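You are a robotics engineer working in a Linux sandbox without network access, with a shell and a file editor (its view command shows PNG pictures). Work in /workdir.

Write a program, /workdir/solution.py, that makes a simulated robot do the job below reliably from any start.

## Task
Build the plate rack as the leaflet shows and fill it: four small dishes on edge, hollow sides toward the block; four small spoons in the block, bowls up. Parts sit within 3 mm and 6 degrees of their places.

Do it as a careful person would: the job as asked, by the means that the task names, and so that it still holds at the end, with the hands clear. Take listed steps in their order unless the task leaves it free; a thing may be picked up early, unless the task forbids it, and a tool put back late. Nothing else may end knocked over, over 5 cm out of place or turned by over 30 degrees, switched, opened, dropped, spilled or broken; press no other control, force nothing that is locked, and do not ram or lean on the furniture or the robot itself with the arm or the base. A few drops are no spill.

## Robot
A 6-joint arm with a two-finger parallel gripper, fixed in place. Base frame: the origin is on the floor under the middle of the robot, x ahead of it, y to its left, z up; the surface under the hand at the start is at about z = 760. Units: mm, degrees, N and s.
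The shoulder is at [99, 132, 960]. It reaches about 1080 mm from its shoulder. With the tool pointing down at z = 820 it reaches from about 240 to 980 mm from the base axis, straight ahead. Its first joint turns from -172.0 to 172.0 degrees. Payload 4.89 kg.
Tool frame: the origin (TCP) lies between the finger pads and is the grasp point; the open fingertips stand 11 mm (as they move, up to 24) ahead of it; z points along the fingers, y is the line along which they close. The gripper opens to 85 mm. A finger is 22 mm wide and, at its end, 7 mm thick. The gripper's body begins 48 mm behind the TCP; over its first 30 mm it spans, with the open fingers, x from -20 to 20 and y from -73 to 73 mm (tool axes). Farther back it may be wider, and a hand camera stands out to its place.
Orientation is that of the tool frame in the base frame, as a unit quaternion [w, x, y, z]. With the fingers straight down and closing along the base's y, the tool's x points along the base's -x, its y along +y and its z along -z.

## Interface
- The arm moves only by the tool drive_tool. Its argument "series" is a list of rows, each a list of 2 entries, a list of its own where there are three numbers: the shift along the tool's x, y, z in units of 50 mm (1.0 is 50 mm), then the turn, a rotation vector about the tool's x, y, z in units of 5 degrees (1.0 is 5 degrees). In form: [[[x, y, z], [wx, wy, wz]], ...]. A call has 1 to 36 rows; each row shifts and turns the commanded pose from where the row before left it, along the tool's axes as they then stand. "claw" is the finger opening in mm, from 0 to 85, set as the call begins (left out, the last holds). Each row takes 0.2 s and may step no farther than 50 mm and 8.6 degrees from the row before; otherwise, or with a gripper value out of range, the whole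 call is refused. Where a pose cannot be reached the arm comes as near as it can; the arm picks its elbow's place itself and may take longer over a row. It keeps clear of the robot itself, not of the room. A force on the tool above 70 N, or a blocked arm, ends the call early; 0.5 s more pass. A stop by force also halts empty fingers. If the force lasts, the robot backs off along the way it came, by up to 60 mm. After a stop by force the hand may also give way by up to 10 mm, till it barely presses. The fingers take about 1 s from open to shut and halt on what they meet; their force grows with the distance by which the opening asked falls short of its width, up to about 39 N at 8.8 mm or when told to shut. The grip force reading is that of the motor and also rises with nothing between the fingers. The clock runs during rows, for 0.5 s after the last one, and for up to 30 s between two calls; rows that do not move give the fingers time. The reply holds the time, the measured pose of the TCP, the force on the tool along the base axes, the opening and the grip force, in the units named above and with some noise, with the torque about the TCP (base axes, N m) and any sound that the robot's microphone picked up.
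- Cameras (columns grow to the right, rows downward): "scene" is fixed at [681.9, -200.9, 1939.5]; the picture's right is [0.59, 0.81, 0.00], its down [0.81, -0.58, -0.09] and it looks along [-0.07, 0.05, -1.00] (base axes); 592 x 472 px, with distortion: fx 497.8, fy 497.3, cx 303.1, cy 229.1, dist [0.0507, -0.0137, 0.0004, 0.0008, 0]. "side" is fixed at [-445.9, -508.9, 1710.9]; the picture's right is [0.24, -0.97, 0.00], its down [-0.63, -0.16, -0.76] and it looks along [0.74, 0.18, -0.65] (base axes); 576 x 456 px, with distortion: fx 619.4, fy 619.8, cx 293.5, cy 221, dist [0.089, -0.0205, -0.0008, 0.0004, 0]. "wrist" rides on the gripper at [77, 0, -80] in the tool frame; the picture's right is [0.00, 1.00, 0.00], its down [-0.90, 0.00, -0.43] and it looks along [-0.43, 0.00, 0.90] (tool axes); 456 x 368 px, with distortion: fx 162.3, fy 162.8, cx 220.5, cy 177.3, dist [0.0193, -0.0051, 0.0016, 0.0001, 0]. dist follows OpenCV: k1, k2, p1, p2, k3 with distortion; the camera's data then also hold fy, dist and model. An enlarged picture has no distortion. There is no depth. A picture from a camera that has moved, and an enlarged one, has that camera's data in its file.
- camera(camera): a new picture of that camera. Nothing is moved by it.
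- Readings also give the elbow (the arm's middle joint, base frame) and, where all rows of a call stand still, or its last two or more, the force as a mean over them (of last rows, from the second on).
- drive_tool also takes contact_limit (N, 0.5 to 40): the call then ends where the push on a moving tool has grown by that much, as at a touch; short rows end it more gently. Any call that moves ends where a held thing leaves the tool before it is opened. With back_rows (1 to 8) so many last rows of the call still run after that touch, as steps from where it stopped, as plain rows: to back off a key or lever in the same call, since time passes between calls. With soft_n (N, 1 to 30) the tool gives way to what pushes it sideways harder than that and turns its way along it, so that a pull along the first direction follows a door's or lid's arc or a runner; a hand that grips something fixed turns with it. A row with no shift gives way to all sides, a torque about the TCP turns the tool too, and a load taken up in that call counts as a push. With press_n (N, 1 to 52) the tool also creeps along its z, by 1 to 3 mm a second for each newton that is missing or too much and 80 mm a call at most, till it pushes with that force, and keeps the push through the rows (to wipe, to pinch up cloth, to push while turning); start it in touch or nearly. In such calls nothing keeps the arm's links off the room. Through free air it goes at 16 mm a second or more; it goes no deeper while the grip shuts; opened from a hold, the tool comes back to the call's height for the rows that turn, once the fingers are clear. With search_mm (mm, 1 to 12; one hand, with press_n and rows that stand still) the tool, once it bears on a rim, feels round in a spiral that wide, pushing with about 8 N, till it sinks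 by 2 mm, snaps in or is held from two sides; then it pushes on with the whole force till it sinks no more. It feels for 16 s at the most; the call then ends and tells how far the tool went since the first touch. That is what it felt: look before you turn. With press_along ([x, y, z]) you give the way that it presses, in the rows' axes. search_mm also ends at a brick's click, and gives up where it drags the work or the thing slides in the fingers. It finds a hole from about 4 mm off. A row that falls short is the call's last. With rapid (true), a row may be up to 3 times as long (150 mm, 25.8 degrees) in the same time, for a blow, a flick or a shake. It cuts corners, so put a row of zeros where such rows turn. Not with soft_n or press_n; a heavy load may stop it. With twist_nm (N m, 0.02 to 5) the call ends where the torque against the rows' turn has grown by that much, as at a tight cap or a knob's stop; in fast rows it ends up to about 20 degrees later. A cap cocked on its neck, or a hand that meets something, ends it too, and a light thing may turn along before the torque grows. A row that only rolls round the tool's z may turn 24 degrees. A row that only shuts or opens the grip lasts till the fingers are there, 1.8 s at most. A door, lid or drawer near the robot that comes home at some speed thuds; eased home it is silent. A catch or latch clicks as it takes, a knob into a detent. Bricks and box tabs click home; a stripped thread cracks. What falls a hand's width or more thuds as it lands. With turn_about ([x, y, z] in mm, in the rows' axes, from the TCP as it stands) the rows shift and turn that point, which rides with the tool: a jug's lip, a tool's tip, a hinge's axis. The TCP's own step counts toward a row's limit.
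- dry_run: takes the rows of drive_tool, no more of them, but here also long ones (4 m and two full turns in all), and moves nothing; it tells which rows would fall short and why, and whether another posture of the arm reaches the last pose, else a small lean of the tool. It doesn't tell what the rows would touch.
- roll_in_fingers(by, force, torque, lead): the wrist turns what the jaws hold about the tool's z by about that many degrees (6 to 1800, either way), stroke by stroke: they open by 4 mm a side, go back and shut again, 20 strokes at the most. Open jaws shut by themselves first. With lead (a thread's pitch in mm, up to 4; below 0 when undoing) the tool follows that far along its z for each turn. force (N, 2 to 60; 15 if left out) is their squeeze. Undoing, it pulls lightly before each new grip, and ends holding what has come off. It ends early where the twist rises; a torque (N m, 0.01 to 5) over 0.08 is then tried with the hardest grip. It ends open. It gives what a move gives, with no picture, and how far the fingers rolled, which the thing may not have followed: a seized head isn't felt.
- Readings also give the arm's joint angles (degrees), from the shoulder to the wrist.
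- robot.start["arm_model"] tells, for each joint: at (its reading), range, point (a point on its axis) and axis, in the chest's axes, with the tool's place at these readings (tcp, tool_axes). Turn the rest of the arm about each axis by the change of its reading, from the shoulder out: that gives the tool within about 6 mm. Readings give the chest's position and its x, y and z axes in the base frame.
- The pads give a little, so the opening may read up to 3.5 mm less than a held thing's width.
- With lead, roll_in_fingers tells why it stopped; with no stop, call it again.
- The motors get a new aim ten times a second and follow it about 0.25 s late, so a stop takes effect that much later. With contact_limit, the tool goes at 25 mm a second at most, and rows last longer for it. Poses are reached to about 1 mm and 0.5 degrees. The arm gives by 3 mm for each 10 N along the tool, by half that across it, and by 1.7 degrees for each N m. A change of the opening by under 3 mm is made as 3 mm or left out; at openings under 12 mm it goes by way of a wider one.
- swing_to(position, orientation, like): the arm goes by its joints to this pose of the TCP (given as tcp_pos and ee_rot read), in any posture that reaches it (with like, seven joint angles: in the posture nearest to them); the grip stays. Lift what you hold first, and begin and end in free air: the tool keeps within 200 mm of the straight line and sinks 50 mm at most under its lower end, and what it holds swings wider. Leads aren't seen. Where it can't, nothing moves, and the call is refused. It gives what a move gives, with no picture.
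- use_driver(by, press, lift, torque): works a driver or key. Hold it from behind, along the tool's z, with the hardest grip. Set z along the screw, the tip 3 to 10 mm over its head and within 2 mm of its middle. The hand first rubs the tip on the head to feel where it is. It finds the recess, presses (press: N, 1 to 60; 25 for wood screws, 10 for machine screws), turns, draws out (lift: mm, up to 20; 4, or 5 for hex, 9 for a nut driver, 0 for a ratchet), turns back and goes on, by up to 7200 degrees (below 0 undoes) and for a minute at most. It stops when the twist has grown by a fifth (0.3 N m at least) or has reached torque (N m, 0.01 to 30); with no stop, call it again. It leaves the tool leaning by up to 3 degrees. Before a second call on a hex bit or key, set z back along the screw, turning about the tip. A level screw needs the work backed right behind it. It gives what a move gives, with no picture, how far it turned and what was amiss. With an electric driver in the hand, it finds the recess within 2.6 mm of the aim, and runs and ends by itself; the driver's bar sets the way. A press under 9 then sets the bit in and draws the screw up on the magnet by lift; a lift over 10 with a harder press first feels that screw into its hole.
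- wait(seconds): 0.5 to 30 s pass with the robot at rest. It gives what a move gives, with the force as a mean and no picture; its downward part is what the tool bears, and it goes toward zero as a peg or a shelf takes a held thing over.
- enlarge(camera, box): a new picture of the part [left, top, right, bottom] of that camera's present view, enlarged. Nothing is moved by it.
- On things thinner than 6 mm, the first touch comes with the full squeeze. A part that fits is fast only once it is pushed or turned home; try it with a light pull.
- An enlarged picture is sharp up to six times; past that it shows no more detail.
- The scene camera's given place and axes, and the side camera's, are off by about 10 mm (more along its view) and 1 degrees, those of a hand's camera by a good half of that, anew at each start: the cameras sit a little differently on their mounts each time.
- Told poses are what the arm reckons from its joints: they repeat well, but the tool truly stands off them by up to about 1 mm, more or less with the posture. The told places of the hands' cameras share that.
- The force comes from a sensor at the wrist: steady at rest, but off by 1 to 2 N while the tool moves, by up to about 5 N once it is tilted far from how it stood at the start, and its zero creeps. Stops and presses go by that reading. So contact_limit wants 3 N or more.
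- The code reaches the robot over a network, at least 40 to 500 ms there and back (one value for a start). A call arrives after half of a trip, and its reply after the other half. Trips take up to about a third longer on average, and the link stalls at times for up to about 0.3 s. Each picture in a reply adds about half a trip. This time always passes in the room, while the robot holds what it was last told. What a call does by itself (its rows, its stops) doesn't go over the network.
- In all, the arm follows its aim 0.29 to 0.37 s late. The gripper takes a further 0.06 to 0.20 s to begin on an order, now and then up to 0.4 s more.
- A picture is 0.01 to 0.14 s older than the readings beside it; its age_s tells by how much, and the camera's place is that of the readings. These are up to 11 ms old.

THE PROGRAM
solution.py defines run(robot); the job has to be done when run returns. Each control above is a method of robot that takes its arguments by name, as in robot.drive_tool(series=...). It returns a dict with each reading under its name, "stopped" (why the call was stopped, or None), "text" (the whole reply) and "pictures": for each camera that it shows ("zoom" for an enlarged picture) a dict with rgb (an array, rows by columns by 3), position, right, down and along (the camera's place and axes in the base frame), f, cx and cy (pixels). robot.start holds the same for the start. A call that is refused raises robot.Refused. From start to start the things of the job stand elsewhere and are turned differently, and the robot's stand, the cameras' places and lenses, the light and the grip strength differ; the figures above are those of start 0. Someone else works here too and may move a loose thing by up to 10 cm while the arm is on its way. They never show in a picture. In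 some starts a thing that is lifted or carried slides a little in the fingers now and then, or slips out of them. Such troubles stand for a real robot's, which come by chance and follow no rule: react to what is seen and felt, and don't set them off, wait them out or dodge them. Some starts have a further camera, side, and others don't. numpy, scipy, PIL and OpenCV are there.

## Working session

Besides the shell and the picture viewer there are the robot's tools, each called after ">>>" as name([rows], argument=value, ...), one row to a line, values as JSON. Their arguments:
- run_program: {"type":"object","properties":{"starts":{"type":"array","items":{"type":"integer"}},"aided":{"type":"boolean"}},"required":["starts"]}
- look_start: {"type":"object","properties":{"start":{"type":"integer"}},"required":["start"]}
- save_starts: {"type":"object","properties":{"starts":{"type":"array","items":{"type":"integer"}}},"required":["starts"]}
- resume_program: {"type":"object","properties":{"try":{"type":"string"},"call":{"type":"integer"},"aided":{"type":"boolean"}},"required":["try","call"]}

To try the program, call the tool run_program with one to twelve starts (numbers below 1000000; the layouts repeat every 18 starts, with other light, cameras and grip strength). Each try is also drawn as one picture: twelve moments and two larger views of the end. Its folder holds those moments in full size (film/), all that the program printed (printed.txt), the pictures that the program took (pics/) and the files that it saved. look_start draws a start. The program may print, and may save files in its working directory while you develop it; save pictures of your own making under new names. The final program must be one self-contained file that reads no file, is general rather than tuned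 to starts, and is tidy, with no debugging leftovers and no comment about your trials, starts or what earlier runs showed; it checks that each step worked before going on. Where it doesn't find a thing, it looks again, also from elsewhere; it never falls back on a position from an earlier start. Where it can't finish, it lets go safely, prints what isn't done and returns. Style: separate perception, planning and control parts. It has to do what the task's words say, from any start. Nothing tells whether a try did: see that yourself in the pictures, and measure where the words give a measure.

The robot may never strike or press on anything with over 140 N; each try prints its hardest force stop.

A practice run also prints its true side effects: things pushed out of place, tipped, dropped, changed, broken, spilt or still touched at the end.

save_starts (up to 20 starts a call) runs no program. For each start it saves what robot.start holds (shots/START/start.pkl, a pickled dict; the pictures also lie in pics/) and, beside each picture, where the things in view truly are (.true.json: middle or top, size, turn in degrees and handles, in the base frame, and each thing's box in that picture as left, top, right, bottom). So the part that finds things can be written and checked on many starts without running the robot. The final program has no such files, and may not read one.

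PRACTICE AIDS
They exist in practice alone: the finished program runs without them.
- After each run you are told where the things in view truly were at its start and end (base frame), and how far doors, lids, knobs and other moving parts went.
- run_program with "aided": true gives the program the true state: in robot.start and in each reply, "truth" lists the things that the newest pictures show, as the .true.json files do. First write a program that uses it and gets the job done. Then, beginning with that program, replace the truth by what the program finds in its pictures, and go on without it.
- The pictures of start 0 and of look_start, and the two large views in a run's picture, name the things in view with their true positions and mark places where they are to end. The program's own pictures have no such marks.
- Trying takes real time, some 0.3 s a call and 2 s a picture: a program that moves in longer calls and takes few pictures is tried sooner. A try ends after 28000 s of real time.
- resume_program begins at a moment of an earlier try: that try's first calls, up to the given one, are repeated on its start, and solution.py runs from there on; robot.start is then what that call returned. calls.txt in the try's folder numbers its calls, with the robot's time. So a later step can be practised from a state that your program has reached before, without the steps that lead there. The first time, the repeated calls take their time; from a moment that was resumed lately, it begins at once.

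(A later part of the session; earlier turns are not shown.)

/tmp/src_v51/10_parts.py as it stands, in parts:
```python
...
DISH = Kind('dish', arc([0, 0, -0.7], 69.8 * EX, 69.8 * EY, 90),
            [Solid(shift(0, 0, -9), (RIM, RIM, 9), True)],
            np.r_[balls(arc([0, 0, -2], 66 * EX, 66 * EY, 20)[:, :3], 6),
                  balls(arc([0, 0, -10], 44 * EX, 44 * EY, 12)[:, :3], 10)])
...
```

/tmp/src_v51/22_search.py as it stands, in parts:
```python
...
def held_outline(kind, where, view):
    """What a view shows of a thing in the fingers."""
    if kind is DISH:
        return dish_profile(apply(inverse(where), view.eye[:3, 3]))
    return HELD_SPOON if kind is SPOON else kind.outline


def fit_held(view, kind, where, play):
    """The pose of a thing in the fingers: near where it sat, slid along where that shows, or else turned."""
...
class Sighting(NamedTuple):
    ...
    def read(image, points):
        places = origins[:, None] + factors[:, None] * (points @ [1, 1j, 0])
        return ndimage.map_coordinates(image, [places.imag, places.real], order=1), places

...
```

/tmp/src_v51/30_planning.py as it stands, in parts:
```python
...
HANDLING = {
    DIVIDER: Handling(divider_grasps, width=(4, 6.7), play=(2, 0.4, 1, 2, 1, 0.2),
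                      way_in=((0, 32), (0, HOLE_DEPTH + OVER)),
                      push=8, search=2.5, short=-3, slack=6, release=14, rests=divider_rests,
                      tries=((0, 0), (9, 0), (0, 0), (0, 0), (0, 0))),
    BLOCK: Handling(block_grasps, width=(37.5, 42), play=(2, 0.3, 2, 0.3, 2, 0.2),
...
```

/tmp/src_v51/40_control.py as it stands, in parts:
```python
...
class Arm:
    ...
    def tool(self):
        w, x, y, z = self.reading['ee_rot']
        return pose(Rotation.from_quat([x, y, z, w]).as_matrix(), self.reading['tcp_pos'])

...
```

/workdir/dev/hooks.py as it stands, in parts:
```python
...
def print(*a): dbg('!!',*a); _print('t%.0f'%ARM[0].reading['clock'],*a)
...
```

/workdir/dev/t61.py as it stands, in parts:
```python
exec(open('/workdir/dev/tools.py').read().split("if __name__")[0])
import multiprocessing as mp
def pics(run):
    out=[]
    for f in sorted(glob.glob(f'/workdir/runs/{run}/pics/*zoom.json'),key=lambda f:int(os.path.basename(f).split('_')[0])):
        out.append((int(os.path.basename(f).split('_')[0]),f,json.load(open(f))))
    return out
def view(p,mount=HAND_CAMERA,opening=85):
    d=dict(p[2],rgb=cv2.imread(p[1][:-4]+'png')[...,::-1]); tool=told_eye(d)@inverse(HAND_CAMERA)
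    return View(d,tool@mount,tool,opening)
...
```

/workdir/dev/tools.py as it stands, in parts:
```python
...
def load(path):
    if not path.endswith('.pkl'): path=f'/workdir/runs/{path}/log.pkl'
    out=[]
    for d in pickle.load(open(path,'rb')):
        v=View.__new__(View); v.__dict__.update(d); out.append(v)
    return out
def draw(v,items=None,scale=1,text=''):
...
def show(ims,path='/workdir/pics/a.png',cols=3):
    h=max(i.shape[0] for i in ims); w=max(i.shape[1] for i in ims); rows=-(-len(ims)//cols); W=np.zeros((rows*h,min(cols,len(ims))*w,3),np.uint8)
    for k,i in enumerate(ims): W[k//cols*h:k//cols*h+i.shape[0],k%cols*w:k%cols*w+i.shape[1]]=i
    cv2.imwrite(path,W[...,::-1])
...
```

```bash
cd /workdir && sed -n 1,260p src/30_planning.py
```

```text
# ----------------------------------------------------------------------------------------
# Planning: the arm's postures, what is in its way, routes and grasps
# ----------------------------------------------------------------------------------------


class Posture(NamedTuple):
    angles: np.ndarray      # the first joint, the wrist's pitch and roll, and the last joint
    limbs: np.ndarray       # balls that cover the arm
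    spare: float            # the angle that is left to the nearest limit


class Kinematics:
    """The arm with its elbow up, from the model that the robot gives of itself."""

    STRETCHED, FOLDED = 11, 162.5   # the elbow's useful range: folded further, the forearm meets the shoulder

    def __init__(self, start):
        model = start['arm_model']
        chest = pose(np.array(start['chest axes']).T, start['chest position'])
        self.foot, shoulder, _, elbow, forearm, link, wrist = apply(chest, model['point'])
        left = chest[:3, :3] @ model['axis'][1]
        self.shoulder_side, self.elbow_side, self.wrist_side = (np.array([shoulder, elbow, wrist]) - self.foot) @ left
        self.upper_arm = np.linalg.norm(np.cross(elbow - shoulder, left))
        self.forearm = np.linalg.norm(np.cross(forearm - elbow, left))
        pointing = chest[:3, :3] @ model['axis'][6]
        self.link = np.linalg.norm(np.cross(wrist - link, pointing))
        self.hand = (apply(chest, model['tcp']) - link) @ pointing
        self.low, self.high = np.delete(np.array(model['range']), 2, 0).T
        self.stand = [Solid(shift(self.foot - 50 * UP), (72, 72, 120), True),
                      Solid(shift(self.foot - [110, 0, 260]), (210, 130, 100))]

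    @staticmethod
    def attitude(angles):
        swing, pitch, roll, spin = angles
        return turn(UP, swing) @ turn(EY, -pitch) @ turn(EX, roll) @ TOOL_DOWN @ turn(UP, spin)

    def posture(self, tool):
        """The arm's posture at a pose of the tool, or None if that is out of its range."""
        x, z = tool[:3, 0], tool[:3, 2]
        wrist = tool[:3, 3] - self.hand * z - self.foot
        reach = np.hypot(wrist[0], wrist[1])
        if reach < self.wrist_side + 40:
            return None
        swing = bearing(wrist) - np.degrees(np.arcsin(self.wrist_side / reach))
        ahead, left = heading(swing), heading(swing + 90)
        roll = np.degrees(np.arcsin(np.clip(z @ left, -1, 1)))
        if abs(roll) > 80:
            return None
        link = unit(np.cross(z, left))
        pitch = bearing([link @ ahead, link[2]])
        spin = bearing([-link @ x, np.cross(link, z) @ x])
        joint = wrist - self.link * link
        span = np.hypot(joint @ ahead, joint[2])
        bend = (span ** 2 - self.upper_arm ** 2 - self.forearm ** 2) / (2 * self.upper_arm * self.forearm)
        if abs(bend) >= 1:
            return None
        bend = np.arccos(bend)
        lean = np.arctan2(joint @ ahead, joint[2])
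        lean -= np.arctan2(np.sin(bend), self.upper_arm / self.forearm + np.cos(bend))
        joints = np.array([swing, np.degrees(lean), np.degrees(bend), np.degrees(lean + bend) + pitch, 90 + roll, spin])
        spare = min(*joints - self.low, *self.high - joints, joints[2] - self.STRETCHED, self.FOLDED - joints[2],
                    75 - abs(roll))
        if spare < -3:
            return None
        elbow = self.upper_arm * (np.sin(lean) * ahead + np.cos(lean) * UP)
        end = joint - (self.wrist_side - self.elbow_side) * left
        limbs = np.r_[beads(self.shoulder_side * left, elbow + self.shoulder_side * left, 9, 55),
                      beads(elbow + self.elbow_side * left, end, 11, 43),
                      beads(end - 22 * left, joint, 5, 44),
                      beads(joint - 22 * link, wrist, 4, 44)]
        return Posture(np.array([swing, pitch, roll, spin]), moved_balls(shift(self.foot), limbs), spare)


def gap_between(first, second):
    apart_by = np.linalg.norm(first[:, None, :3] - second[None, :, :3], axis=2)
    return (apart_by - first[:, None, 3] - second[None, :, 3]).min()


class Planner:
    """Judges poses and finds routes among the solids that it is given, for the arm and its load."""

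    def __init__(self, kinematics, solids, load=None):
        self.kinematics, self.solids, self.load = kinematics, solids, load

    def clearance(self, tool, extras=None):
        """The least gap that the arm leaves, with further balls that ride with the tool.

        A joint's limit counts like a thing in the way.  The load's gap counts twice, so that it is carried low.
        """
        posture = self.kinematics.posture(tool)
        if posture is None:
            return -np.inf
        limbs = posture.limbs
        hand = moved_balls(tool, PALM if extras is None else np.r_[PALM, extras])
        gaps = [distances(np.r_[limbs[9:], hand], self.solids).min(),
                distances(np.r_[limbs[16:], hand], self.kinematics.stand).min(),
                gap_between(limbs[:20], hand[3:]),
                gap_between(limbs[:9], np.r_[limbs[24:], hand[:3]]) + 10,
                8 * (posture.spare - 4)]
        if self.load:
            carried = moved_balls(tool @ self.load.pose, self.load.kind.balls)
            gaps += [2 * distances(carried, self.solids + self.kinematics.stand).min(),
                     gap_between(limbs[:20], carried)]
        return min(gaps)

    def lifted(self, tool, height):
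        """The pose raised to the height, and drawn in toward the robot as far as its reach demands."""
        raised = shift(0, 0, max(height - tool[2, 3], 0)) @ tool
        for back in range(0, 300, 15) if height > tool[2, 3] else []:
            choice = shift(-back * level(tool[:3, 3] - self.kinematics.foot)) @ raised
            posture = self.kinematics.posture(choice)
            if posture and posture.spare > 7:
                return choice
        return raised

    def path(self, start, goal, height, bulge):
        """Poses that rise to the height, cross while the wrist turns, and sink, with eased corners."""
        ends = [self.kinematics.posture(tool) for tool in (start, goal)]
        a, b = start[:3, 3], goal[:3, 3]
        spin = apart(start, goal)[1] if None in ends else np.abs(ends[1].angles - ends[0].angles)[1:].sum()
        over_a, over_b = (self.lifted(tool, height)[:3, 3] for tool in (start, goal))
        middle = (over_a + over_b) / 2 + bulge * level(a + b)
        keys = np.c_[[a, over_a, middle, over_b, b], [0, 0, 0.5, 1, 1]]
        steps = np.diff(keys, axis=0)
        times = np.r_[0, np.cumsum(np.maximum(np.linalg.norm(steps[:, :3], axis=1) / 38, steps[:, 3] * spin / 6))]
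        marks = np.linspace(0, times[-1], int(np.ceil(times[-1])) + 1)
        keys = np.array([np.interp(marks, times + 1e-9 * np.arange(5), column) for column in keys.T]).T
        keys = ndimage.convolve1d(np.r_[keys, keys[-1:]], [0.25, 0.5, 0.25], axis=0, mode='nearest')
        poses = []
        for *place, share in keys:
            attitude = blend(start, goal, share) if None in ends else \
                self.kinematics.attitude((1 - share) * ends[0].angles + share * ends[1].angles)
            poses.append(pose(attitude[:3, :3], place))
        return poses

    def routes(self, start, goal, extras):
        """Free routes between two poses, the short and roomy ones first."""
        limits = [max(self.clearance(tool, extras), -60) for tool in (start, goal)]
        if limits[1] < -2:
            return
        top = max(start[2, 3], goal[2, 3])
        shapes = [(-np.inf, 0)] + [(top + rise, bulge) for bulge in (0, -90, 90)
                                   for rise in (0, 20, 45, 80, 130, 200, 300)]
        tight = []
        for shape in shapes:
            poses = self.path(start, goal, *shape)
            checked = poses + [blend(a, b, 0.5) for a, b in zip([start] + poses, poses)]
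            wanted = np.full(len(checked), 30.0)
            for end, limit in zip((start, goal), limits):
                aside = [np.hypot(*(tool - end)[:2, 3]) + 2 * apart(end, tool)[1] for tool in checked]
                wanted = np.minimum(wanted, limit + np.array(aside) / 4 - 2)
            gaps = np.array([self.clearance(tool, extras) for tool in checked])
            if np.all(gaps >= wanted):
                yield poses
            elif np.all(gaps >= np.minimum(wanted, 10)):
                tight.append((np.min(gaps - wanted), poses))
        for _, poses in sorted(tight, key=lambda entry: -entry[0]):
            yield poses

    def viewpoints(self, mount, target, distance, count, extras):
        """Sets of poses that see the target from so many sides, the nearest and most upright first."""
        slants = [(0, 0)] + [(degrees, way) for degrees in (20, 40) for way in range(0, 360, 45)]
        wishes = sorted(itertools.product((0, 180, 45, -45, 90, -90, 135, -135), slants),
                        key=lambda wish: min(abs(wish[0]), 190 - abs(wish[0])) + 3 * wish[1][0])
        for further, (spin, (degrees, way)) in itertools.product((0, 80, 170), wishes):
            middle = turn(heading(way), degrees) @ frame([0, 0, 0], -UP, -level(target)) @ turn(UP, spin)
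            tools = [view_pose(mount, target, distance + further, middle @ turn(heading(360 * side / count), 14))
                     for side in range(count)]
            if all(self.clearance(tool, extras) > 22 for tool in tools):
                yield tools

    def vantages(self, mount, target, distance, azimuth, extras):
        """Poses that look down on the target at a slant, from about that direction."""
        for slant, aside, spin in itertools.product((45, 35, 25), (0, 12, -12), (0, 180, 60, -60, 120, -120)):
            way = heading(azimuth + aside)
            attitude = turn(np.cross(UP, way), slant) @ frame([0, 0, 0], -UP, -way) @ turn(UP, spin)
            tool = view_pose(mount, target, distance, attitude)
            if self.clearance(tool, extras) > 22:
                yield tool

    def circuit(self, mount, target, distance, extras):
        """Poses that see the target from all round, with the hand turned in different ways and looking past it."""
        for index, (spin, glance) in enumerate(((-80, 20), (0, -20), (0, 20), (80, 20), (150, -20))):
            upright = frame([0, 0, 0], -UP, -level(target)) @ turn(UP, spin)
            for tilt, aside in itertools.product((25, 12), (0, 40, -40, 80, -80, 120, -120)):
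                attitude = turn(heading(bearing(target) + 144 * index + aside), tilt) @ upright
                tool = view_pose(mount, target, distance, attitude) @ turn_at(mount[:3, 3], EX, glance)
                if self.clearance(tool, extras) > 22:
                    yield tool
                    break


def view_pose(mount, target, distance, attitude):
    """The tool's pose that shows the target clear of the fingers, along the attitude's z."""
    axes = (attitude @ turn(EY, 6))[:3, :3]
    return pose(axes, target - distance * attitude[:3, 2] - axes @ mount[:3, 3])


class Bench:
    """What is known of the table: the base with the parts on it, the leaflet, and the loose things."""

    def __init__(self):
        self.table, self.base, self.leaflet = TABLE, None, None
        self.built, self.loose, self.row = [], [], [-350, 350]
        self.vacated, self.phantoms, self.failed_grasps = [], [], []

    def free_places(self, kind=None):
        return [place for place in PLACES if kind in (None, place.kind) and place not in self.built]

    def next_place(self):
        """The leaflet's order; spoons go in from the robot's side, so the farthest slot comes first."""
        places = self.free_places(self.free_places()[0].kind)
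        return max(places, key=lambda place: np.linalg.norm((self.base @ place.pose)[:2, 3]) * (place.kind is SPOON))

    def rack(self):
        return [Thing(BASE, self.base)] + [Thing(place.kind, self.base @ place.pose) for place in self.built]

    def doubts(self, thing):
        """How often a near look showed no such thing there."""
        return sum(map(thing.overlaps, self.phantoms))

    def failures(self, tool):
        """How often a grasp with the tool about there came to nothing."""
        gaps = (apart(tool, other) for other in self.failed_grasps)
        return sum(distance < 25 and angle < 8 for distance, angle in gaps)

    def lacks(self, kind):
        return sum(thing.kind is kind and not self.doubts(thing) for thing in self.loose) < len(self.free_places(kind))

    def known(self):
        return self.rack() + [Thing(LEAFLET, self.leaflet)] + self.loose

    def leans(self, thing):
        """Tells whether it is a fallen divider that stands with its top bar close to that of a standing one."""
        others = [other for other in self.loose if not other.fallen] + self.rack()
        near = any(other.kind is DIVIDER and apart(other.pose, thing.pose)[0] < 20 for other in others)
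        return thing.lie is LEANING or thing.lie is FALLEN[DIVIDER] and thing.pose[2, 2] > 0.85 and near

    def admit(self, things):
        """Takes up those of the things, which are of one kind, that are likeliest to be real and meant for the rack."""
        for thing in sorted(things, key=lambda thing: thing.lie.least - thing.quality + 0.2 * self.doubts(thing)):
            aside, behind, _ = apply(inverse(self.leaflet), thing.points.mean(0))
            wanted = sum(other.kind is thing.kind for other in self.loose) <= len(self.free_places(thing.kind))
            if wanted and thing.quality > thing.lie.least and behind < 250 and not thing.clashes(self.known()):
                self.loose.append(thing)
                self.row.append(aside)

    def things(self, *without):
        """The solids of all that stands up from the table."""
        if self.leaflet is None:
            return [Solid(shift(0, 0, self.table), (3000, 3000, LEAFLET_HEIGHT + 10))]
        return self.outskirts() + bulk_of(thing for thing in self.known() if thing not in without)

    def outskirts(self):
        """The table behind the leaflet and beyond the ends of the row of parts counts as cluttered."""
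        return [Solid(self.leaflet @ shift(x, y, 0), (500, 500, LEAFLET_HEIGHT))
                for x, y in ((min(self.row) - 650, 470), (max(self.row) + 615, 470), (0, 790))]
```

```bash
cd /workdir && cat runs/054_start114/printed.txt | head -40; cat > dev/t62.py <<'E'
exec(open('/workdir/dev/t61.py').read().split("if __name__")[0].replace("exec(open('/workdir/dev/tools.py').read().split(\"","#"))
E
cat > dev/t62.py <<'E'
exec(open('/workdir/dev/tools.py').read().split("if __name__")[0])
src=open('/workdir/dev/t61.py').read().split('\n',1)[1].split("\nif __name__")[0]; exec(src)
R=pickle.load(open('/tmp/dishloads.pkl','rb'))
o=[x for x in R if x and x[0][0]=='054_start114'][0]
print([(x[1],round(x[3],2)) for x in o])
P={p[0]:p for p in pics('054_start114')}
ims=[]
for x in o[-6:]:
    v=view(P[x[1]],x[6],2.0); where=v.tool@x[5]
    r=fit_held(v,DISH,where,HANDLING[DISH].play)
    ims.append(draw(v,[(held_outline(DISH,r.pose,v),r.pose)],1.4,'%d %.2f'%(x[1],r.quality)))
show(ims,cols=3)
E
python3 dev/t62.py; sed -n 260,480p src/30_planning.py
```

```text
Dish: it has left the fingers.
Dish: the dish is not seen in the fingers.
Dish: the dish is not seen in the fingers.
Dish: the dish is not seen in the fingers.
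Dish: the arm was stopped: stopped in row 13: the held thing left the tool; the commanded pose is now the measured one.
Dish: the fingers met something beside it.
Dish: the fingers met something beside it.
Dish: the fingers met something beside it.
Dish: the fingers met something beside it.
Dish: the fingers met something beside it.
Dish: the fingers met something beside it.
Dish: the fingers met something beside it.
Dish: the fingers met something beside it.
Dish: the fingers met something beside it.
Dish: the fingers met something beside it.
Dish: one is not where it was seen.
Not done, since a dish could not be set in. Not on the rack: 1 x dish, 4 x spoon.
[(495, np.float64(0.04)), (501, np.float64(0.03)), (510, np.float64(0.04)), (554, np.float64(0.61)), (561, np.float64(0.55)), (621, np.float64(0.07)), (753, np.float64(0.53)), (759, np.float64(0.53)), (815, np.float64(0.78)), (821, np.float64(0.45)), (878, np.float64(0.01)), (884, np.float64(0.07)), (913, np.float64(0.09)), (941, np.float64(0.0))]

    def solids(self, *without):
        boards = Solid(shift(0, 0, self.table + BOARD - 100), (3000, 3000, 100))
        sockets = [SOCKETS._replace(pose=thing.pose @ SOCKETS.pose) for thing in self.vacated if thing.kind is DIVIDER]
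        return [boards] + sockets + self.things(*without)


class Grasp(NamedTuple):
    """The tool's pose on a thing, the thing's pose in the tool once it is lifted, and what speaks against it."""
    tool: np.ndarray
    held: np.ndarray
    opening: float
    cost: float
    slack: float = 3    # how far short of that pose the hand may be stopped
    nips: tuple = ()    # the openings through which strong fingers shut while it begins to rise
    rough: bool = False  # whether it is left to chance how the thing sits in the fingers


def firm_grasp(tool, *details):
    return Grasp(tool, inverse(tool), *details)


def on_bar(spot, lean, pitch, way, depth):
    attitude = turn(EX, lean) @ frame([0, 0, 0], -UP, way) @ turn(EY, pitch)
    return shift(spot) @ attitude @ shift(0, 0, depth - fingertip(0))


def shallow_grasps(where):
    """With the very fingertips on the top bar of a leaning divider, so as to leave out the bar close under it."""
    for lean, way in itertools.product((24, -24), (EX, -EX)):
        yield firm_grasp(on_bar([0, 0, 0], lean, 0, way, 6.5), 16, 0, 1.5)


def divider_grasps(where):
    """On the top bar, leaning so that the camera sees the legs; one that lies flat is pinched from above."""
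    for side, way in itertools.product((1, -1), (EX, -EX)):
        for pitch in (0, 20, -20):
            yield firm_grasp(on_bar([0, 0, 0], 24 * side, pitch, way, 18), 20, abs(pitch) / 3)
        for x, lean in itertools.product((0, 28, -28), (35, 45, 55, 65, 75)):
            yield firm_grasp(on_bar([x, 0, 0], lean * side, 0, way, 16), 16, lean / 5 + abs(x) / 7, 9)
        for x, z, lean in itertools.product((0, 28, -28), (0, -CROSSBAR), range(50, 131, 10)):
            tool = on_bar([x, 0, z], lean * side, 0, way, 8)
            slant = angle_between((where @ tool)[:3, 2], -UP)
            if slant < 25:
                yield firm_grasp(tool, 16, (8 if z else 45) + slant / 2 + abs(x) / 7, 6.3)


def divider_rests(bench):
    """Flat on the base's free half, with the top bar jutting out over an edge, where a finger can get under it."""
    return [frame([*bar, WIRE], outward, np.cross(outward, UP))
            for bar, outward in (((80, 100), EY), ((80, -100), -EY), ((186, 0), EX))]


def block_rests(bench):
    """Beside the base, away from its free half, and not so far in front of the leaflet that the table may end there."""
    rests = [shift(x, y, BLOCK_HEIGHT - BASE_HEIGHT) for x in (-110, -70, 270) for y in (-140, 140)]
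    return [rest for rest in rests if (inverse(bench.leaflet) @ bench.base @ rest)[1, 3] > -255]


def spoon_rests(bench):
    """Where spoons were laid out."""
    return [inverse(bench.base) @ thing.pose for thing in bench.vacated if thing.kind is SPOON]


def block_grasps(where):
    for pitch, offset, way in itertools.product((0, 20, -20), (0, 25, -25), (EX, -EX)):
        tool = frame([offset, 0, -4], -UP, way) @ turn(EY, pitch)
        yield firm_grasp(tool, 58, abs(pitch) / 4 + abs(offset) / 4)


def dish_grasps(where, opening=16):
    """On the brim, which turns flat to the pads; where the dish lies flat, one finger reaches low under it."""
    for tilt, direction, side in itertools.product((48, 70, 90), range(0, 360, 12), (1, -1)):
        sin, cos, outward = np.sin(np.radians(tilt)), np.cos(np.radians(tilt)), heading(direction)
        along, across = -(sin * outward + cos * UP), cos * outward - sin * UP
        middle, depth = ((RIM + BRIM) * cos + 1.5 * sin) / 2, (90 - tilt) / 10 - BRIM * sin - 0.5
        tool = frame(middle * across + (depth - fingertip(opening)) * along, along, side * np.cross(across, along))
        held = frame([0, -side, fingertip(2) + BRIM + 0.5], -side * EY, -UP)
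        slant = angle_between((where @ tool)[:3, 2], -UP)
        if slant < 62:
            cost = abs(tilt - angle_between(where[:3, 2], UP) - 48) / 4 - 20 * (where[2, :3] @ outward)
            yield Grasp(tool, held, opening, cost, 3.5, (7.5, 4.4) if tilt < 60 else ())


def spoon_grasps(where, opening=19):
    """On the edges of the handle, leaning over the bowl; else a pinch from above, however it is rolled."""
    def on_handle(x, tilt, way):
        along = rotation(EY * tilt) @ -UP
        corner = FINGER_WIDTH / 2 * abs(along[0])
        height = min(1, corner - 5)
        return frame([x, 0, height] - fingertip(opening) * along, along, way), (height - corner - 1.5) / along[2]

    for twin, tilt in itertools.product(SPOON.twins, (50, 55, 45, 60)):
        if abs(where[2, 1]) < 0.4 and (where @ twin)[2, 2] > -0.2:
            tool, slack = on_handle(-19, tilt, UP)
            yield firm_grasp(twin @ tool, opening, abs(tilt - 50) / 2, slack)
    unrolled = turn(EX, np.degrees(np.arctan2(-where[2, 1], where[2, 2])))
    for x, tilt, way in itertools.product((-19, -48, 8), (0, 25, -25), (EX, -EX)):
        tool, slack = on_handle(x, tilt, way)
        cost = 8 + abs(tilt) / 4 + abs(x + 10) / 8
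        yield Grasp(unrolled @ tool, inverse(tool), opening, cost, slack + 5 * abs(where[2, 1]), rough=True)


class Handling(NamedTuple):
    """How a kind of part is taken and set down."""
    grasps: Callable
    width: tuple        # the least and greatest opening at which the fingers hold it
    play: tuple         # how far it may sit off in the fingers: shifts and turns in its own axes
    way_in: tuple       # steps from clear of the rack to just over its seat: along the base, and up
    push: float         # the force with which it may be pushed in
    search: float       # how far round the hand may feel for its seat
    short: float        # how far above its place the hand has to stop
    slack: float        # how much higher still it may be let go
    release: float      # the opening that lets it go
    lift: float = 35    # how far it is raised before it is carried
    tries: tuple = ((0, 0),) * 4    # offsets along and across the base; a wide one only feels how low the part hangs
    rests: Callable = lambda bench: []  # gives poses, in the base's axes, in which it can lie to be taken anew


OVER = 4    # how far over the mouth of its seat a part is brought before it is felt down
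HANDLING = {
    DIVIDER: Handling(divider_grasps, width=(4, 6.7), play=(2, 0.4, 1, 2, 1, 0.2),
                      way_in=((0, 32), (0, HOLE_DEPTH + OVER)),
                      push=8, search=2.5, short=-3, slack=6, release=14, rests=divider_rests,
                      tries=((0, 0), (9, 0), (0, 0), (0, 0), (0, 0))),
    BLOCK: Handling(block_grasps, width=(37.5, 42), play=(2, 0.3, 2, 0.3, 2, 0.2),
                    way_in=((0, 30), (0, DOWEL_HEIGHT + OVER)),
                    push=8, search=2.5, short=-3, slack=4.5, release=60, rests=block_rests),
    DISH: Handling(dish_grasps, width=(1.2, 3.5), play=(0, 0, 0.3, 0.5, 0.5, 2),
                   way_in=((-6.7, 135), (-6.7, 106.5), (3.8, 106), (3.3, 14), (0, 12)),
                   push=8, search=0, short=-4, slack=16, release=12.5, lift=95),
    SPOON: Handling(spoon_grasps, width=(8.5, 12.5), play=(2, 0.3, 0.3, 0.5, 2, 0.5),
                    way_in=((0, 70), (0, SLOT_DEPTH + OVER)),
                    push=4, search=0, short=4, slack=16, release=19, rests=spoon_rests,
                    tries=((0, 0), (-1, 0), (1, 0), (0, -1.5), (0, 1.5), (-1.8, 0), (1.8, 0), (0, -3), (0, 3)))}


class Plan(NamedTuple):
    """A grasp, the motions that raise the thing, and its goal in the base's axes: its place, or else a rest."""
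    merit: float
    grasp: Grasp
    way_up: list
    goal: np.ndarray
    direct: bool


def way_up(kind, where, direct):
    """A lying divider would turn in the fingers, so on the way to its place it is first tipped up on its legs."""
    slant, motions = angle_between(where[:3, 2], UP), [np.eye(4)]
    if kind is DIVIDER and direct and slant > 30:
        motions = [shift(0, 0, 3) @ turn_at(apply(where, -LEG * UP), np.cross(where[:3, 2], UP), degrees)
                   for degrees in np.linspace(0, slant - 25, 6)[1:]]
    return motions + [shift(0, 0, 25) @ motions[-1]]


class GraspPlanner:
    """Finds the ways to take one loose thing, as if some others were gone."""

    def __init__(self, kinematics, bench, thing, *gone):
        self.kinematics, self.bench, self.thing, self.kind = kinematics, bench, thing, thing.kind
        self.planner, self.others = Planner(kinematics, bench.solids(thing, *gone)), bench.things(thing, *gone)

    def room_to_take(self, where, grasp, motions):
        tool, clearance = where @ grasp.tool, self.planner.clearance
        shallow = tool @ shift(0, 0, -grasp.slack)
        ground = min(self.bench.table + BOARD, self.kind.lowest(where))
        if apply(shallow, finger_corners(grasp.opening))[:, 2].min() < ground - 1:
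            return -np.inf
        jaws = np.r_[fingers(grasp.opening), fingers(grasp.opening) * [1, 0, 1, 1]]
        return min(clearance(tool) + 8, clearance(tool @ shift(0, 0, -40)),
                   clearance(shift(0, 0, 105) @ motions[-1] @ tool),
                   *(clearance(motion @ tool) + 8 for motion in motions[2:-1:2]),
                   2 * distances(moved_balls(shallow, jaws), self.others).min() + 16)

    def room_to_set(self, tool, grasp):
        clearance = self.planner.clearance
        return min(clearance(shift(0, 0, 20) @ tool, fingers(grasp.opening)) + 10, clearance(tool) + 8,
                   clearance(tool @ shift(0, 0, -30)) + 25, clearance(shift(0, 0, 130) @ tool))

    def between(self, where, goals, direct):
        """The plans that bring the thing from a pose to one of the goals, each with its cost; the best first."""
        plans, motions = [], way_up(self.kind, where, direct)
        leans = where is self.thing.pose and self.bench.leans(self.thing)
        for grasp in (shallow_grasps if leans else HANDLING[self.kind].grasps)(where) if goals else []:
            if direct and grasp.rough:
                continue
            taking, room = where @ grasp.tool, self.room_to_take(where, grasp, motions)
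            failures = self.bench.failures(taking) + 0.6 * self.bench.failures(taking @ turn(UP, 180))
            for (cost, goal), twin in itertools.product(goals if room > 4 else [], self.kind.twins):
                setting = self.bench.base @ goal @ twin @ inverse(grasp.held)
                least = min(room, self.room_to_set(setting, grasp), 28)
                if least > 4:
                    first, last = (self.kinematics.posture(tool).angles[1:] for tool in (taking, setting))
                    effort = np.abs(last - first).sum() / 50 + (abs(first[2]) + abs(last[2])) / 100
                    merit = least - effort - cost - grasp.cost - 12 * failures
                    plans.append(Plan(merit, grasp, motions, goal @ twin, direct))
        return sorted(plans, key=lambda plan: -plan.merit)

    def gap(self, goal, solids):
        return distances(moved_balls(self.bench.base @ goal, self.kind.balls), solids).min()

    def free_rests(self):
        rests = HANDLING[self.kind].rests(self.bench)
        return [rest for rest in rests if self.gap(shift(0, 0, 5) @ rest, self.others) > 3]

    def plans(self, place):
        """The plans for a place; a thing that no good grasp takes there goes to a rest from which one does."""
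        base, loose = self.bench.base, bulk_of(thing for thing in self.bench.loose if thing is not self.thing)
        goals, rests = [(0, place.pose)] if self.gap(place.pose, loose) > 0 else [], self.free_rests()
        plans = self.between(self.thing.pose, goals, True)
        rested = any(apart(base @ rest, self.thing.pose)[0] < 12 for rest in rests)
        if plans and plans[0].merit > (-25 if rested else -5):
            return plans
        onward = [(15 - plan.merit, rest) for rest in rests for plan in self.between(base @ rest, goals, True)[:1]]
        plans += self.between(self.thing.pose, sorted(onward, key=lambda entry: entry[0])[:4], False)
        return sorted(plans, key=lambda plan: -plan.merit)

    def asides(self):
        """The plans that only get the thing out of the way."""
        return self.between(self.thing.pose, [(0, rest) for rest in self.free_rests()], False)
```

View /workdir/pics/a.png

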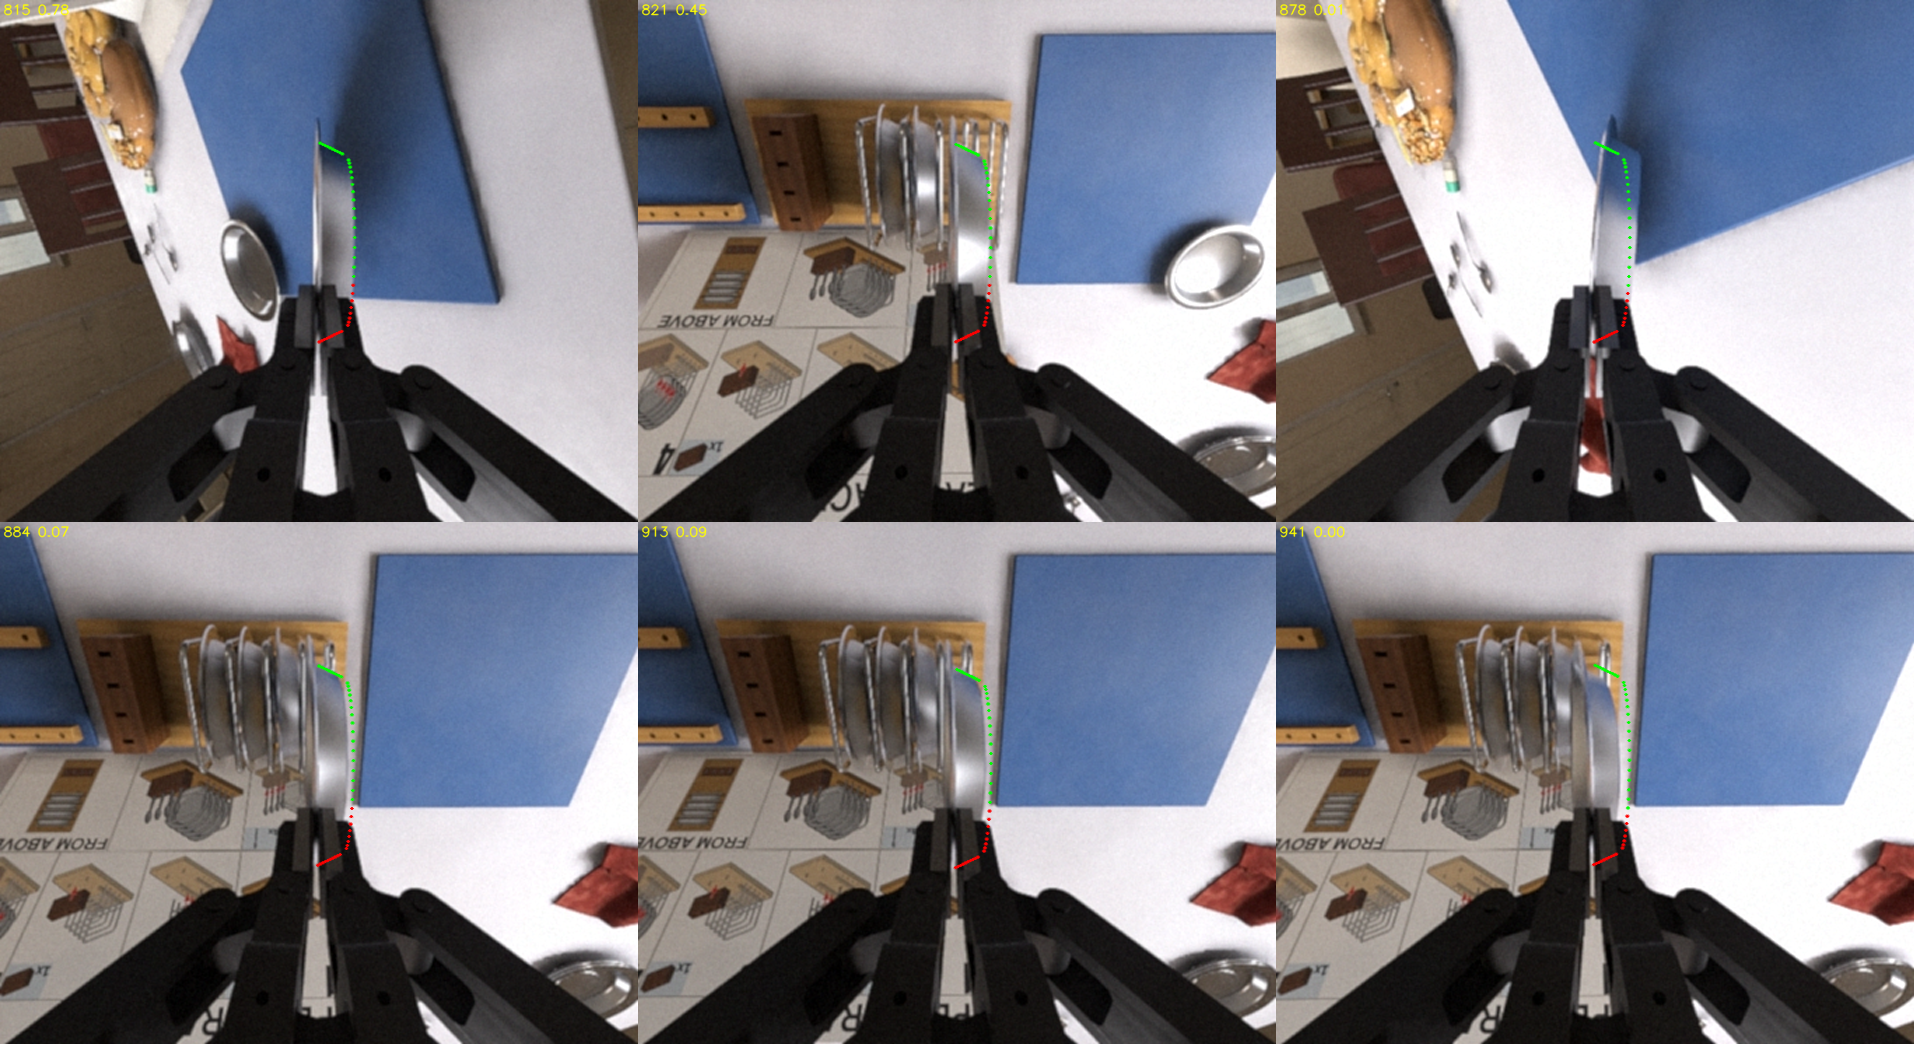

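```bash
cd /workdir && ls runs/054_start114 && sed -n '1,3p' runs/054_start114/calls.txt | cut -c1-300; awk 'NR>=868 && NR<=890' runs/054_start114/calls.txt | cut -c1-260; echo; awk 'NR>=806 && NR<=824' runs/054_start114/calls.txt | cut -c1-260
```

```text
calls.txt
film
film.png
pics
printed.txt
solution.py
1 0.1 s camera
2 1.9 s drive_tool
3 2.0 s camera
868 1232.4 s drive_tool
869 1233.3 s drive_tool
870 1233.4 s enlarge
871 1234.9 s dry_run
872 1238.2 s drive_tool
873 1239.1 s drive_tool
874 1239.2 s enlarge
875 1239.5 s dry_run
876 1242.8 s drive_tool
877 1243.7 s drive_tool
878 1243.8 s enlarge
879 1244.1 s dry_run
880 1246.8 s drive_tool
881 1247.7 s drive_tool
882 1247.8 s enlarge
883 1248.8 s drive_tool
884 1248.9 s enlarge
885 1250.1 s drive_tool
886 1251.1 s drive_tool
887 1251.2 s dry_run
888 1254.5 s drive_tool
889 1255.4 s drive_tool
890 1255.5 s enlarge

806 1147.1 s dry_run
807 1147.8 s dry_run
808 1155.7 s drive_tool
809 1156.6 s drive_tool
810 1157.5 s drive_tool
811 1157.6 s enlarge
812 1158.8 s drive_tool
813 1161.5 s drive_tool
814 1162.4 s drive_tool
815 1168.2 s drive_tool
816 1169.1 s drive_tool
817 1170.4 s drive_tool
818 1171.3 s drive_tool
819 1173.2 s drive_tool
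820 1174.9 s drive_tool
821 1175.8 s drive_tool
822 1175.9 s enlarge
823 1176.5 s dry_run
824 1184.3 s drive_tool
```

```bash
cd /workdir && cat src/40_control.py; cat dev/hooks.py | head -120; cat dev/mk.sh dev/resume.py
```

```text
# ----------------------------------------------------------------------------------------
# Control: the arm and its camera
# ----------------------------------------------------------------------------------------


class Mishap(Exception):
    """A step did not go as it should."""


class Arm:
    """Moves the tool and keeps track of the pose that it was last told to take."""

    def __init__(self, robot):
        self.robot, self.reading = robot, robot.start
        self.aim = self.tool

    @property
    def tool(self):
        w, x, y, z = self.reading['ee_rot']
        return pose(Rotation.from_quat([x, y, z, w]).as_matrix(), self.reading['tcp_pos'])

    @property
    def opening(self):
        return self.reading['width']

    def call(self, control, **arguments):
        try:
            return getattr(self.robot, control)(**arguments)
        except self.robot.Refused as refusal:
            raise Mishap(f'{control} was refused: {refusal}') from refusal

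    def rows(self, poses):
        steps = [inverse(a) @ b for a, b in zip([self.aim] + poses, poses)]
        return [[(step[:3, 3] / 50).tolist(), (rotation_vector(step) / 5).tolist()] for step in steps]

    def can_follow(self, poses):
        every = len(poses) // 36 + 1
        return 'would fall short' not in self.call('dry_run', series=self.rows(poses[::-every][::-1]))

    def follow(self, poses, **options):
        """Goes through the poses; tells whether nothing stopped the arm."""
        while poses:
            batch, poses = poses[:36], poses[36:]
            self.reading = self.call('drive_tool', series=self.rows(batch), **options)
            if self.reading['stopped']:
                self.aim = self.tool
                return False
            self.aim = batch[-1]
        return True

    def travel(self, poses, step=48, **options):
        """A long move through free air that has to arrive."""
        for _ in range(3):
            rows = lines([self.aim] + poses, step, 8)
            if not self.follow(rows + rows[-1:], **options):
                raise Mishap(f'the arm was stopped: {self.reading["stopped"]}')
            distance, angle = apart(self.tool, poses[-1])
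            if distance < 4 and angle < 2:
                self.aim = blend(self.aim, self.tool, 0.4)
                return
            self.aim, poses = self.tool, poses[-1:]
        raise Mishap('the arm fell short')

    def move(self, goal, step=20, **options):
        return self.follow(line(self.aim, goal, step, step / 4), **options)

    def creep(self, goal, near=1.5, push=8):
        """Feels its way toward the goal; tells whether it came that near to it."""
        for force in (4, push):
            arrived = self.move(goal, 3, contact_limit=force)
            if arrived or apart(self.tool, goal)[0] < near:
                break
        self.rest()
        return apart(self.tool, goal)[0] < near + arrived

    def search(self, width, push):
        """Pushes down and feels round in a spiral until the load sinks."""
        self.follow([self.aim] * 2, press_n=push, search_mm=width, press_along=(-self.aim[2, :3]).tolist())
        self.aim = self.tool
        self.rest()

    def settle(self, goal, points, tolerance=0.5):
        """Corrects the pose until these points of the tool are where the goal has them."""
        for _ in range(5):
            if np.linalg.norm(apply(goal, points) - apply(self.tool, points), axis=1).max() < tolerance:
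                break
            self.aim = blend(self.aim, self.tool, 0.5)
            self.move(goal, 8)

    def grip(self, opening):
        self.follow([self.aim], claw=opening)
        self.rest()

    def rest(self):
        """Lets the arm come to rest; if it has fallen short, it goes on from where it is."""
        self.follow([self.aim])
        if apart(self.aim, self.tool)[0] > 5:
            self.aim = self.tool


def told_eye(picture):
    return frame(picture['position'], picture['along'], picture['right'])


class Camera:
    """The camera on the hand, and where on the hand it is believed to sit."""

    def __init__(self, arm):
        self.arm, self.mount, self.offsets = arm, HAND_CAMERA, []
        self.whole = arm.call('camera', camera='wrist')['pictures']['wrist']

    def look(self, points):
        """A new picture with the arm at rest, enlarged to the points."""
        self.arm.rest()
        tool = self.arm.tool
        whole = View(self.whole, tool @ self.mount)
        pixels = whole.project(points)
        low = np.clip(pixels.min(0) - 3, 0, whole.size - 40)
        high = np.clip(pixels.max(0) + 3, low + 40, whole.size)
        picture = self.arm.call('enlarge', camera='wrist', box=np.r_[low, high].tolist())['pictures']['zoom']
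        exact = told_eye(picture) @ inverse(HAND_CAMERA)
        self.offsets.append(tool[:3, 3] - exact[:3, 3])
        exact = shift(np.mean(self.offsets[-12:], axis=0)) @ exact
        return View(picture, exact @ self.mount, exact, self.arm.opening)


class Pilot:
    """Takes the tool along free routes, with its load: a thing whose pose is given in the tool's axes."""

    def __init__(self, arm, bench):
        self.arm, self.bench, self.load = arm, bench, None
        self.kinematics = Kinematics(arm.robot.start)

    @property
    def planner(self):
        return Planner(self.kinematics, self.bench.solids(), self.load)

    def extras(self, opening=None):
        """The balls that cover the fingers, as they are and at another opening."""
        return np.concatenate([fingers(width) for width in (self.arm.opening, opening) if width is not None])

    def go(self, goal, opening=None):
        """Tells whether there was a route to the goal."""
        options = {'step': 20} if self.load else {} if opening is None else {'claw': opening}
        for poses in itertools.islice(self.planner.routes(self.arm.aim, goal, self.extras(opening)), 4):
            if self.arm.can_follow(poses):
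                self.arm.travel(poses, **options)
                return True
        return False

    def reaches(self, goal):
        """Tells whether the robot itself finds that the tool can come down to the goal."""
        over = shift(0, 0, 100) @ goal
        return self.arm.can_follow(self.planner.path(self.arm.aim, over, -np.inf, 0) + [goal])

    def withdraw(self, goal):
        """Goes straight toward the goal for as long as the arm itself has room."""
        clearance = Planner(self.kinematics, self.bench.solids()).clearance
        self.arm.follow(list(itertools.takewhile(lambda tool: clearance(tool) > -25, line(self.arm.aim, goal, 9, 2))))

    def rise(self):
        self.withdraw(self.planner.lifted(self.arm.aim, min(self.bench.table + 300, self.arm.aim[2, 3] + 130)))


import pickle,sys,time,random,base64,zlib
np.set_printoptions(precision=2,suppress=True,linewidth=170)
U=unit([-1,-1,0]); V=unit([1,-1,0])
STUCK=[]; LOG=[]; DBG=[]; ARM=[None]; CALLS=[0]; CHECKPOINTS=[]; RESUME=None
DROPS={}; DROP=[None]; RNG=random.Random(); ONLY=None; EXTRA=None
KINDS={k.name:k for k in (BASE,LEAFLET,DIVIDER,BLOCK,DISH,SPOON)}; ALL=list(PLACES); SKIP=False; TRUTH={}
def dbg(*a): DBG.append('t%.0f '%(ARM[0].reading['clock'] if ARM[0] else 0)+' '.join(str(x) for x in a))
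class Counting:
    def __init__(s,r): s.r=r
    def __getattr__(s,n):
        x=getattr(s.r,n)
        if n in('start','Refused'): return x
        def f(*a,**k):
            CALLS[0]+=1; r=x(*a,**k)
            if n=='enlarge':
                for t in r.get('truth') or []: TRUTH[(t['name'],*(int(c//6) for c in t['centre']))]=t
            return r
        return f
_look=Camera.look
def look(self,points):
    v=_look(self,points); v.clock=self.arm.reading['clock']; v.fits=[]; v.index=len(LOG); v.caller=sys._getframe(1).f_code.co_name; v.caller=sys._getframe(2).f_code.co_name.replace('measure_load','check_load') if v.caller=='view_load' else v.caller; LOG.append(v)
    if len(LOG)>25: LOG[-25].__dict__.pop('slopes',None)
    return v
Camera.look=look
_init=Arm.__init__
def init(self,robot): _init(self,robot); ARM[0]=self
Arm.__init__=init
NAMES={id(k.outline):k.name for k in KINDS.values()}
_fit=fit
def fit(views,outline,guess,*a,**k):
    r=_fit(views,outline,guess,*a,**k); who=sys._getframe(1).f_code.co_name
    if who=='<genexpr>': who='inspect'
    if who=='measure': who='inspect'
    elif who=='inspect': who='attempt'
    if who not in('examine','attempt','fit_standing','inspect','fit_leaning'):
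        for v in views:
            if hasattr(v,'fits') and len(v.fits)<40: v.fits.append((outline,r.pose,r.quality))
        E=inverse(guess)@r.pose
        dbg('  fit',who,NAMES.get(id(outline),len(outline)),[getattr(v,'index','') for v in views],'q%.2f n%d'%(r.quality,r.shown),E[:3,3],rotation_vector(E),*((r.pose[:3,3].round(),'tilt %.0f'%angle_between(r.pose[:3,2],UP)) if who=='inspect' else ()))
    return r
_stock=Scout.take_stock
def take_stock(self,*a):
    t=time.process_time(); _stock(self,*a)
    for v in LOG: v.__dict__.pop('slopes',None)
    dbg('  stock %.0fs'%(time.process_time()-t),' '.join('%s%s %.2f(%d,%d,%d)'%(x.kind.name[:3],'' if x.lie is LAID_OUT.get(x.kind) else '*',x.quality,*x.pose[:3,3]) for x in self.bench.loose))
Scout.take_stock=take_stock
_cal=calibrate
def calibrate(s,b):
    r=_cal(s,b); E=inverse(HAND_CAMERA)@r[0]; dbg('calibrated',[len(x[2]) for x in s],E[:3,3],rotation_vector(E),'base',r[1][:3,3],'%.2f'%bearing(r[1][:3,0]),'err %.2f'%r[2]); return r
def say(a,t=''):
    r=a.reading; dbg(t,np.array(r['tcp_pos']),'F',r.get('mean force',r['wrist_force']),'w',r['width'],'g',r['grip_force'],('force' if 'as much as was asked' in (r['stopped'] or '') else (r['stopped'] or '')[:50]),r.get('sound',''))
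_follow=Arm.follow
def follow(self,poses,**k):
    if DROP[0] is not None and len(poses)>1 and 'search_mm' not in k and 'claw' not in k:
        lengths=np.cumsum([sum(apart(a,b)) for a,b in zip([self.aim]+poses,poses)]); n=int(np.searchsorted(lengths,DROP[0])); DROP[0]-=lengths[-1]
        if DROP[0]<0:
            DROP[0]=None; _follow(self,poses[:n],**k); p=self.aim[:3,3].round()
            _follow(self,poses[n:n+4],claw=min(self.opening+9,85)); _follow(self,[self.aim],claw=0); _follow(self,[self.aim])
            self.reading['stopped']='the held thing left the tool (made)'; self.aim=self.tool; print('DROP made at',p); return False
    r=_follow(self,poses,**k)
    if (not r and ('contact_limit' not in k or 'left' in self.reading['stopped']) and 'search_mm' not in k) or self.reading.get('sound'): say(self,'  stop '+str(k))
    return r
Arm.follow=follow
_cf=Arm.can_follow
def can_follow(self,poses):
    r=_cf(self,poses)
    if not r: dbg('dry run refused',poses[-1][:3,3])
    return r
Arm.can_follow=can_follow
_go=Pilot.go
def go(self,goal,*a,**k):
    r=_go(self,goal,*a,**k)
    if not r: dbg('no route',sys._getframe(1).f_code.co_name,goal[:3,3],'%.0f %.0f'%(self.planner.clearance(self.arm.aim,self.extras()),self.planner.clearance(goal,self.extras()))); STUCK.append(([tuple(x) for x in self.bench.solids()],self.arm.aim,goal,self.extras(*a),self.load and (self.load.kind.name,self.load.pose)))
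    return r
Pilot.go=go
def save_log():
    pickle.dump(STUCK,open('stuck.pkl','wb')); pickle.dump(CHECKPOINTS,open('checkpoints.pkl','wb'))
    pickle.dump([{k:x for k,x in v.__dict__.items() if k!='slopes'} for v in LOG],open('log.pkl','wb'))
    open('debug.txt','w').write('\n'.join(DBG)+'\n')
_creep=Arm.creep
def creep(self,goal,*a,**k):
    r=_creep(self,goal,*a,**k); dbg('  creep',r,self.tool[:3,3]-goal[:3,3],'F',self.reading['wrist_force']); return r
Arm.creep=creep
_grip=Arm.grip
def grip(self,o):
    if o>9: DROP[0]=None
    _grip(self,o); say(self,'grip %g'%o)
    if sys._getframe(1).f_code.co_name=='take' and DROP[0] is None and o==0:
        n,p,lo,hi=DROPS.get(TAKEN[0].name,(0,0,0,0))
        if n and RNG.random()<p: DROPS[TAKEN[0].name]=(n-1,p,lo,hi); DROP[0]=RNG.uniform(lo,hi)
Arm.grip=grip
TAKEN=[None]
def pack(t): return (t.kind.name,t.pose,None if t.lie is None else t.lie is LAID_OUT.get(t.kind),t.quality)
def unpack(x): k=KINDS[x[0]]; return Thing(k,x[1],None if x[2] is None else (LAID_OUT if x[2] else FALLEN)[k],x[3])
def checkpoint(b,what):
    e=b.bench
    CHECKPOINTS.append(dict(call=CALLS[0],what=what,clock=b.arm.reading['clock'],kin={k:([tuple(s) for s in x] if k=='stand' else x) for k,x in b.pilot.kinematics.__dict__.items()},mount=b.scout.camera.mount,
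        table=e.table,base=e.base,leaflet=e.leaflet,built=[ALL.index(p) for p in e.built],loose=[pack(t) for t in e.loose],vacated=[pack(t) for t in e.vacated],row=list(e.row),
        phantoms=[pack(t) for t in e.phantoms],failed=list(e.failed_grasps),load=b.pilot.load and pack(b.pilot.load),origin=b.origin,spot=b.spot,plan=b.plan and (b.plan.merit,tuple(b.plan.grasp),*b.plan[2:])))
    return '#%d'%(len(CHECKPOINTS)-1)
for _n in ('pick','take','lay_down','deliver','release','recover'):
    def _wrap(f,n):
        def g(self,*a,**k):
            if n=='take': TAKEN[0]=a[0].kind
            dbg('==',n,getattr(a[0],'kind',a[0]).name if a else '','w',self.arm.opening,checkpoint(self,n) if n in('pick','recover') else '',
                *(('merit %.0f'%a[1].merit,'direct' if a[1].direct else 'rest %s'%a[1].goal[:2,3].round(),'z',a[1].grasp.tool[:3,2],'at',a[1].grasp.tool[:3,3].round()) if n=='take' else ()))
            r=f(self,*a,**k)
            if n=='release' and EXTRA: EXTRA(self,*a)
            return r
        return g
    setattr(Builder,_n,_wrap(getattr(Builder,_n),_n))
def restore(b,c):
    e=b.bench; e.table,e.base,e.leaflet,e.row,e.failed_grasps=c['table'],c['base'],c['leaflet'],c['row'],c['failed']
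    e.built=[ALL[i] for i in c['built']]; e.loose=[unpack(x) for x in c['loose']]; e.phantoms=[unpack(x) for x in c['phantoms']]; e.vacated=[unpack(x) for x in c['vacated']]
    b.scout.camera.mount=c['mount']; b.pilot.load=c['load'] and unpack(c['load']); b.origin=c['origin']; b.spot=c['spot']; b.plan=c['plan'] and Plan(c['plan'][0],Grasp(*c['plan'][1]),*c['plan'][2:])
_run=run
def run(robot):
    RNG.seed(str(robot.start['tcp_pos'])+str(DROPS))
#!/bin/bash
# dev/mk.sh experiment.py : all of src, hooks, then the experiment's run()
cd /workdir
(cat src/[0-9]*.py dev/hooks.py; cat $1) > solution.py && python3 -c "import solution"
"""dev/resume.py RUN checkpoint [experiment.py]: builds solution.py for resume_program"""
import pickle,sys,base64,zlib,os
c=pickle.load(open(f'/workdir/runs/{sys.argv[1]}/checkpoints.pkl','rb'))[int(sys.argv[2])]
open('/tmp/resume.py','w').write((open(sys.argv[3]).read() if len(sys.argv)>3 else '')+'\nRESUME=%r\n'%base64.b64encode(zlib.compress(pickle.dumps(c))))
os.system('/workdir/dev/mk.sh /tmp/resume.py'); print('call',c['call'],c['what'],'clock',c['clock'])
os.system(f"grep -E '^ *({c['call']-1}|{c['call']}|{c['call']+1})\\b' /workdir/runs/{sys.argv[1]}/calls.txt | cut -c1-90")
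```

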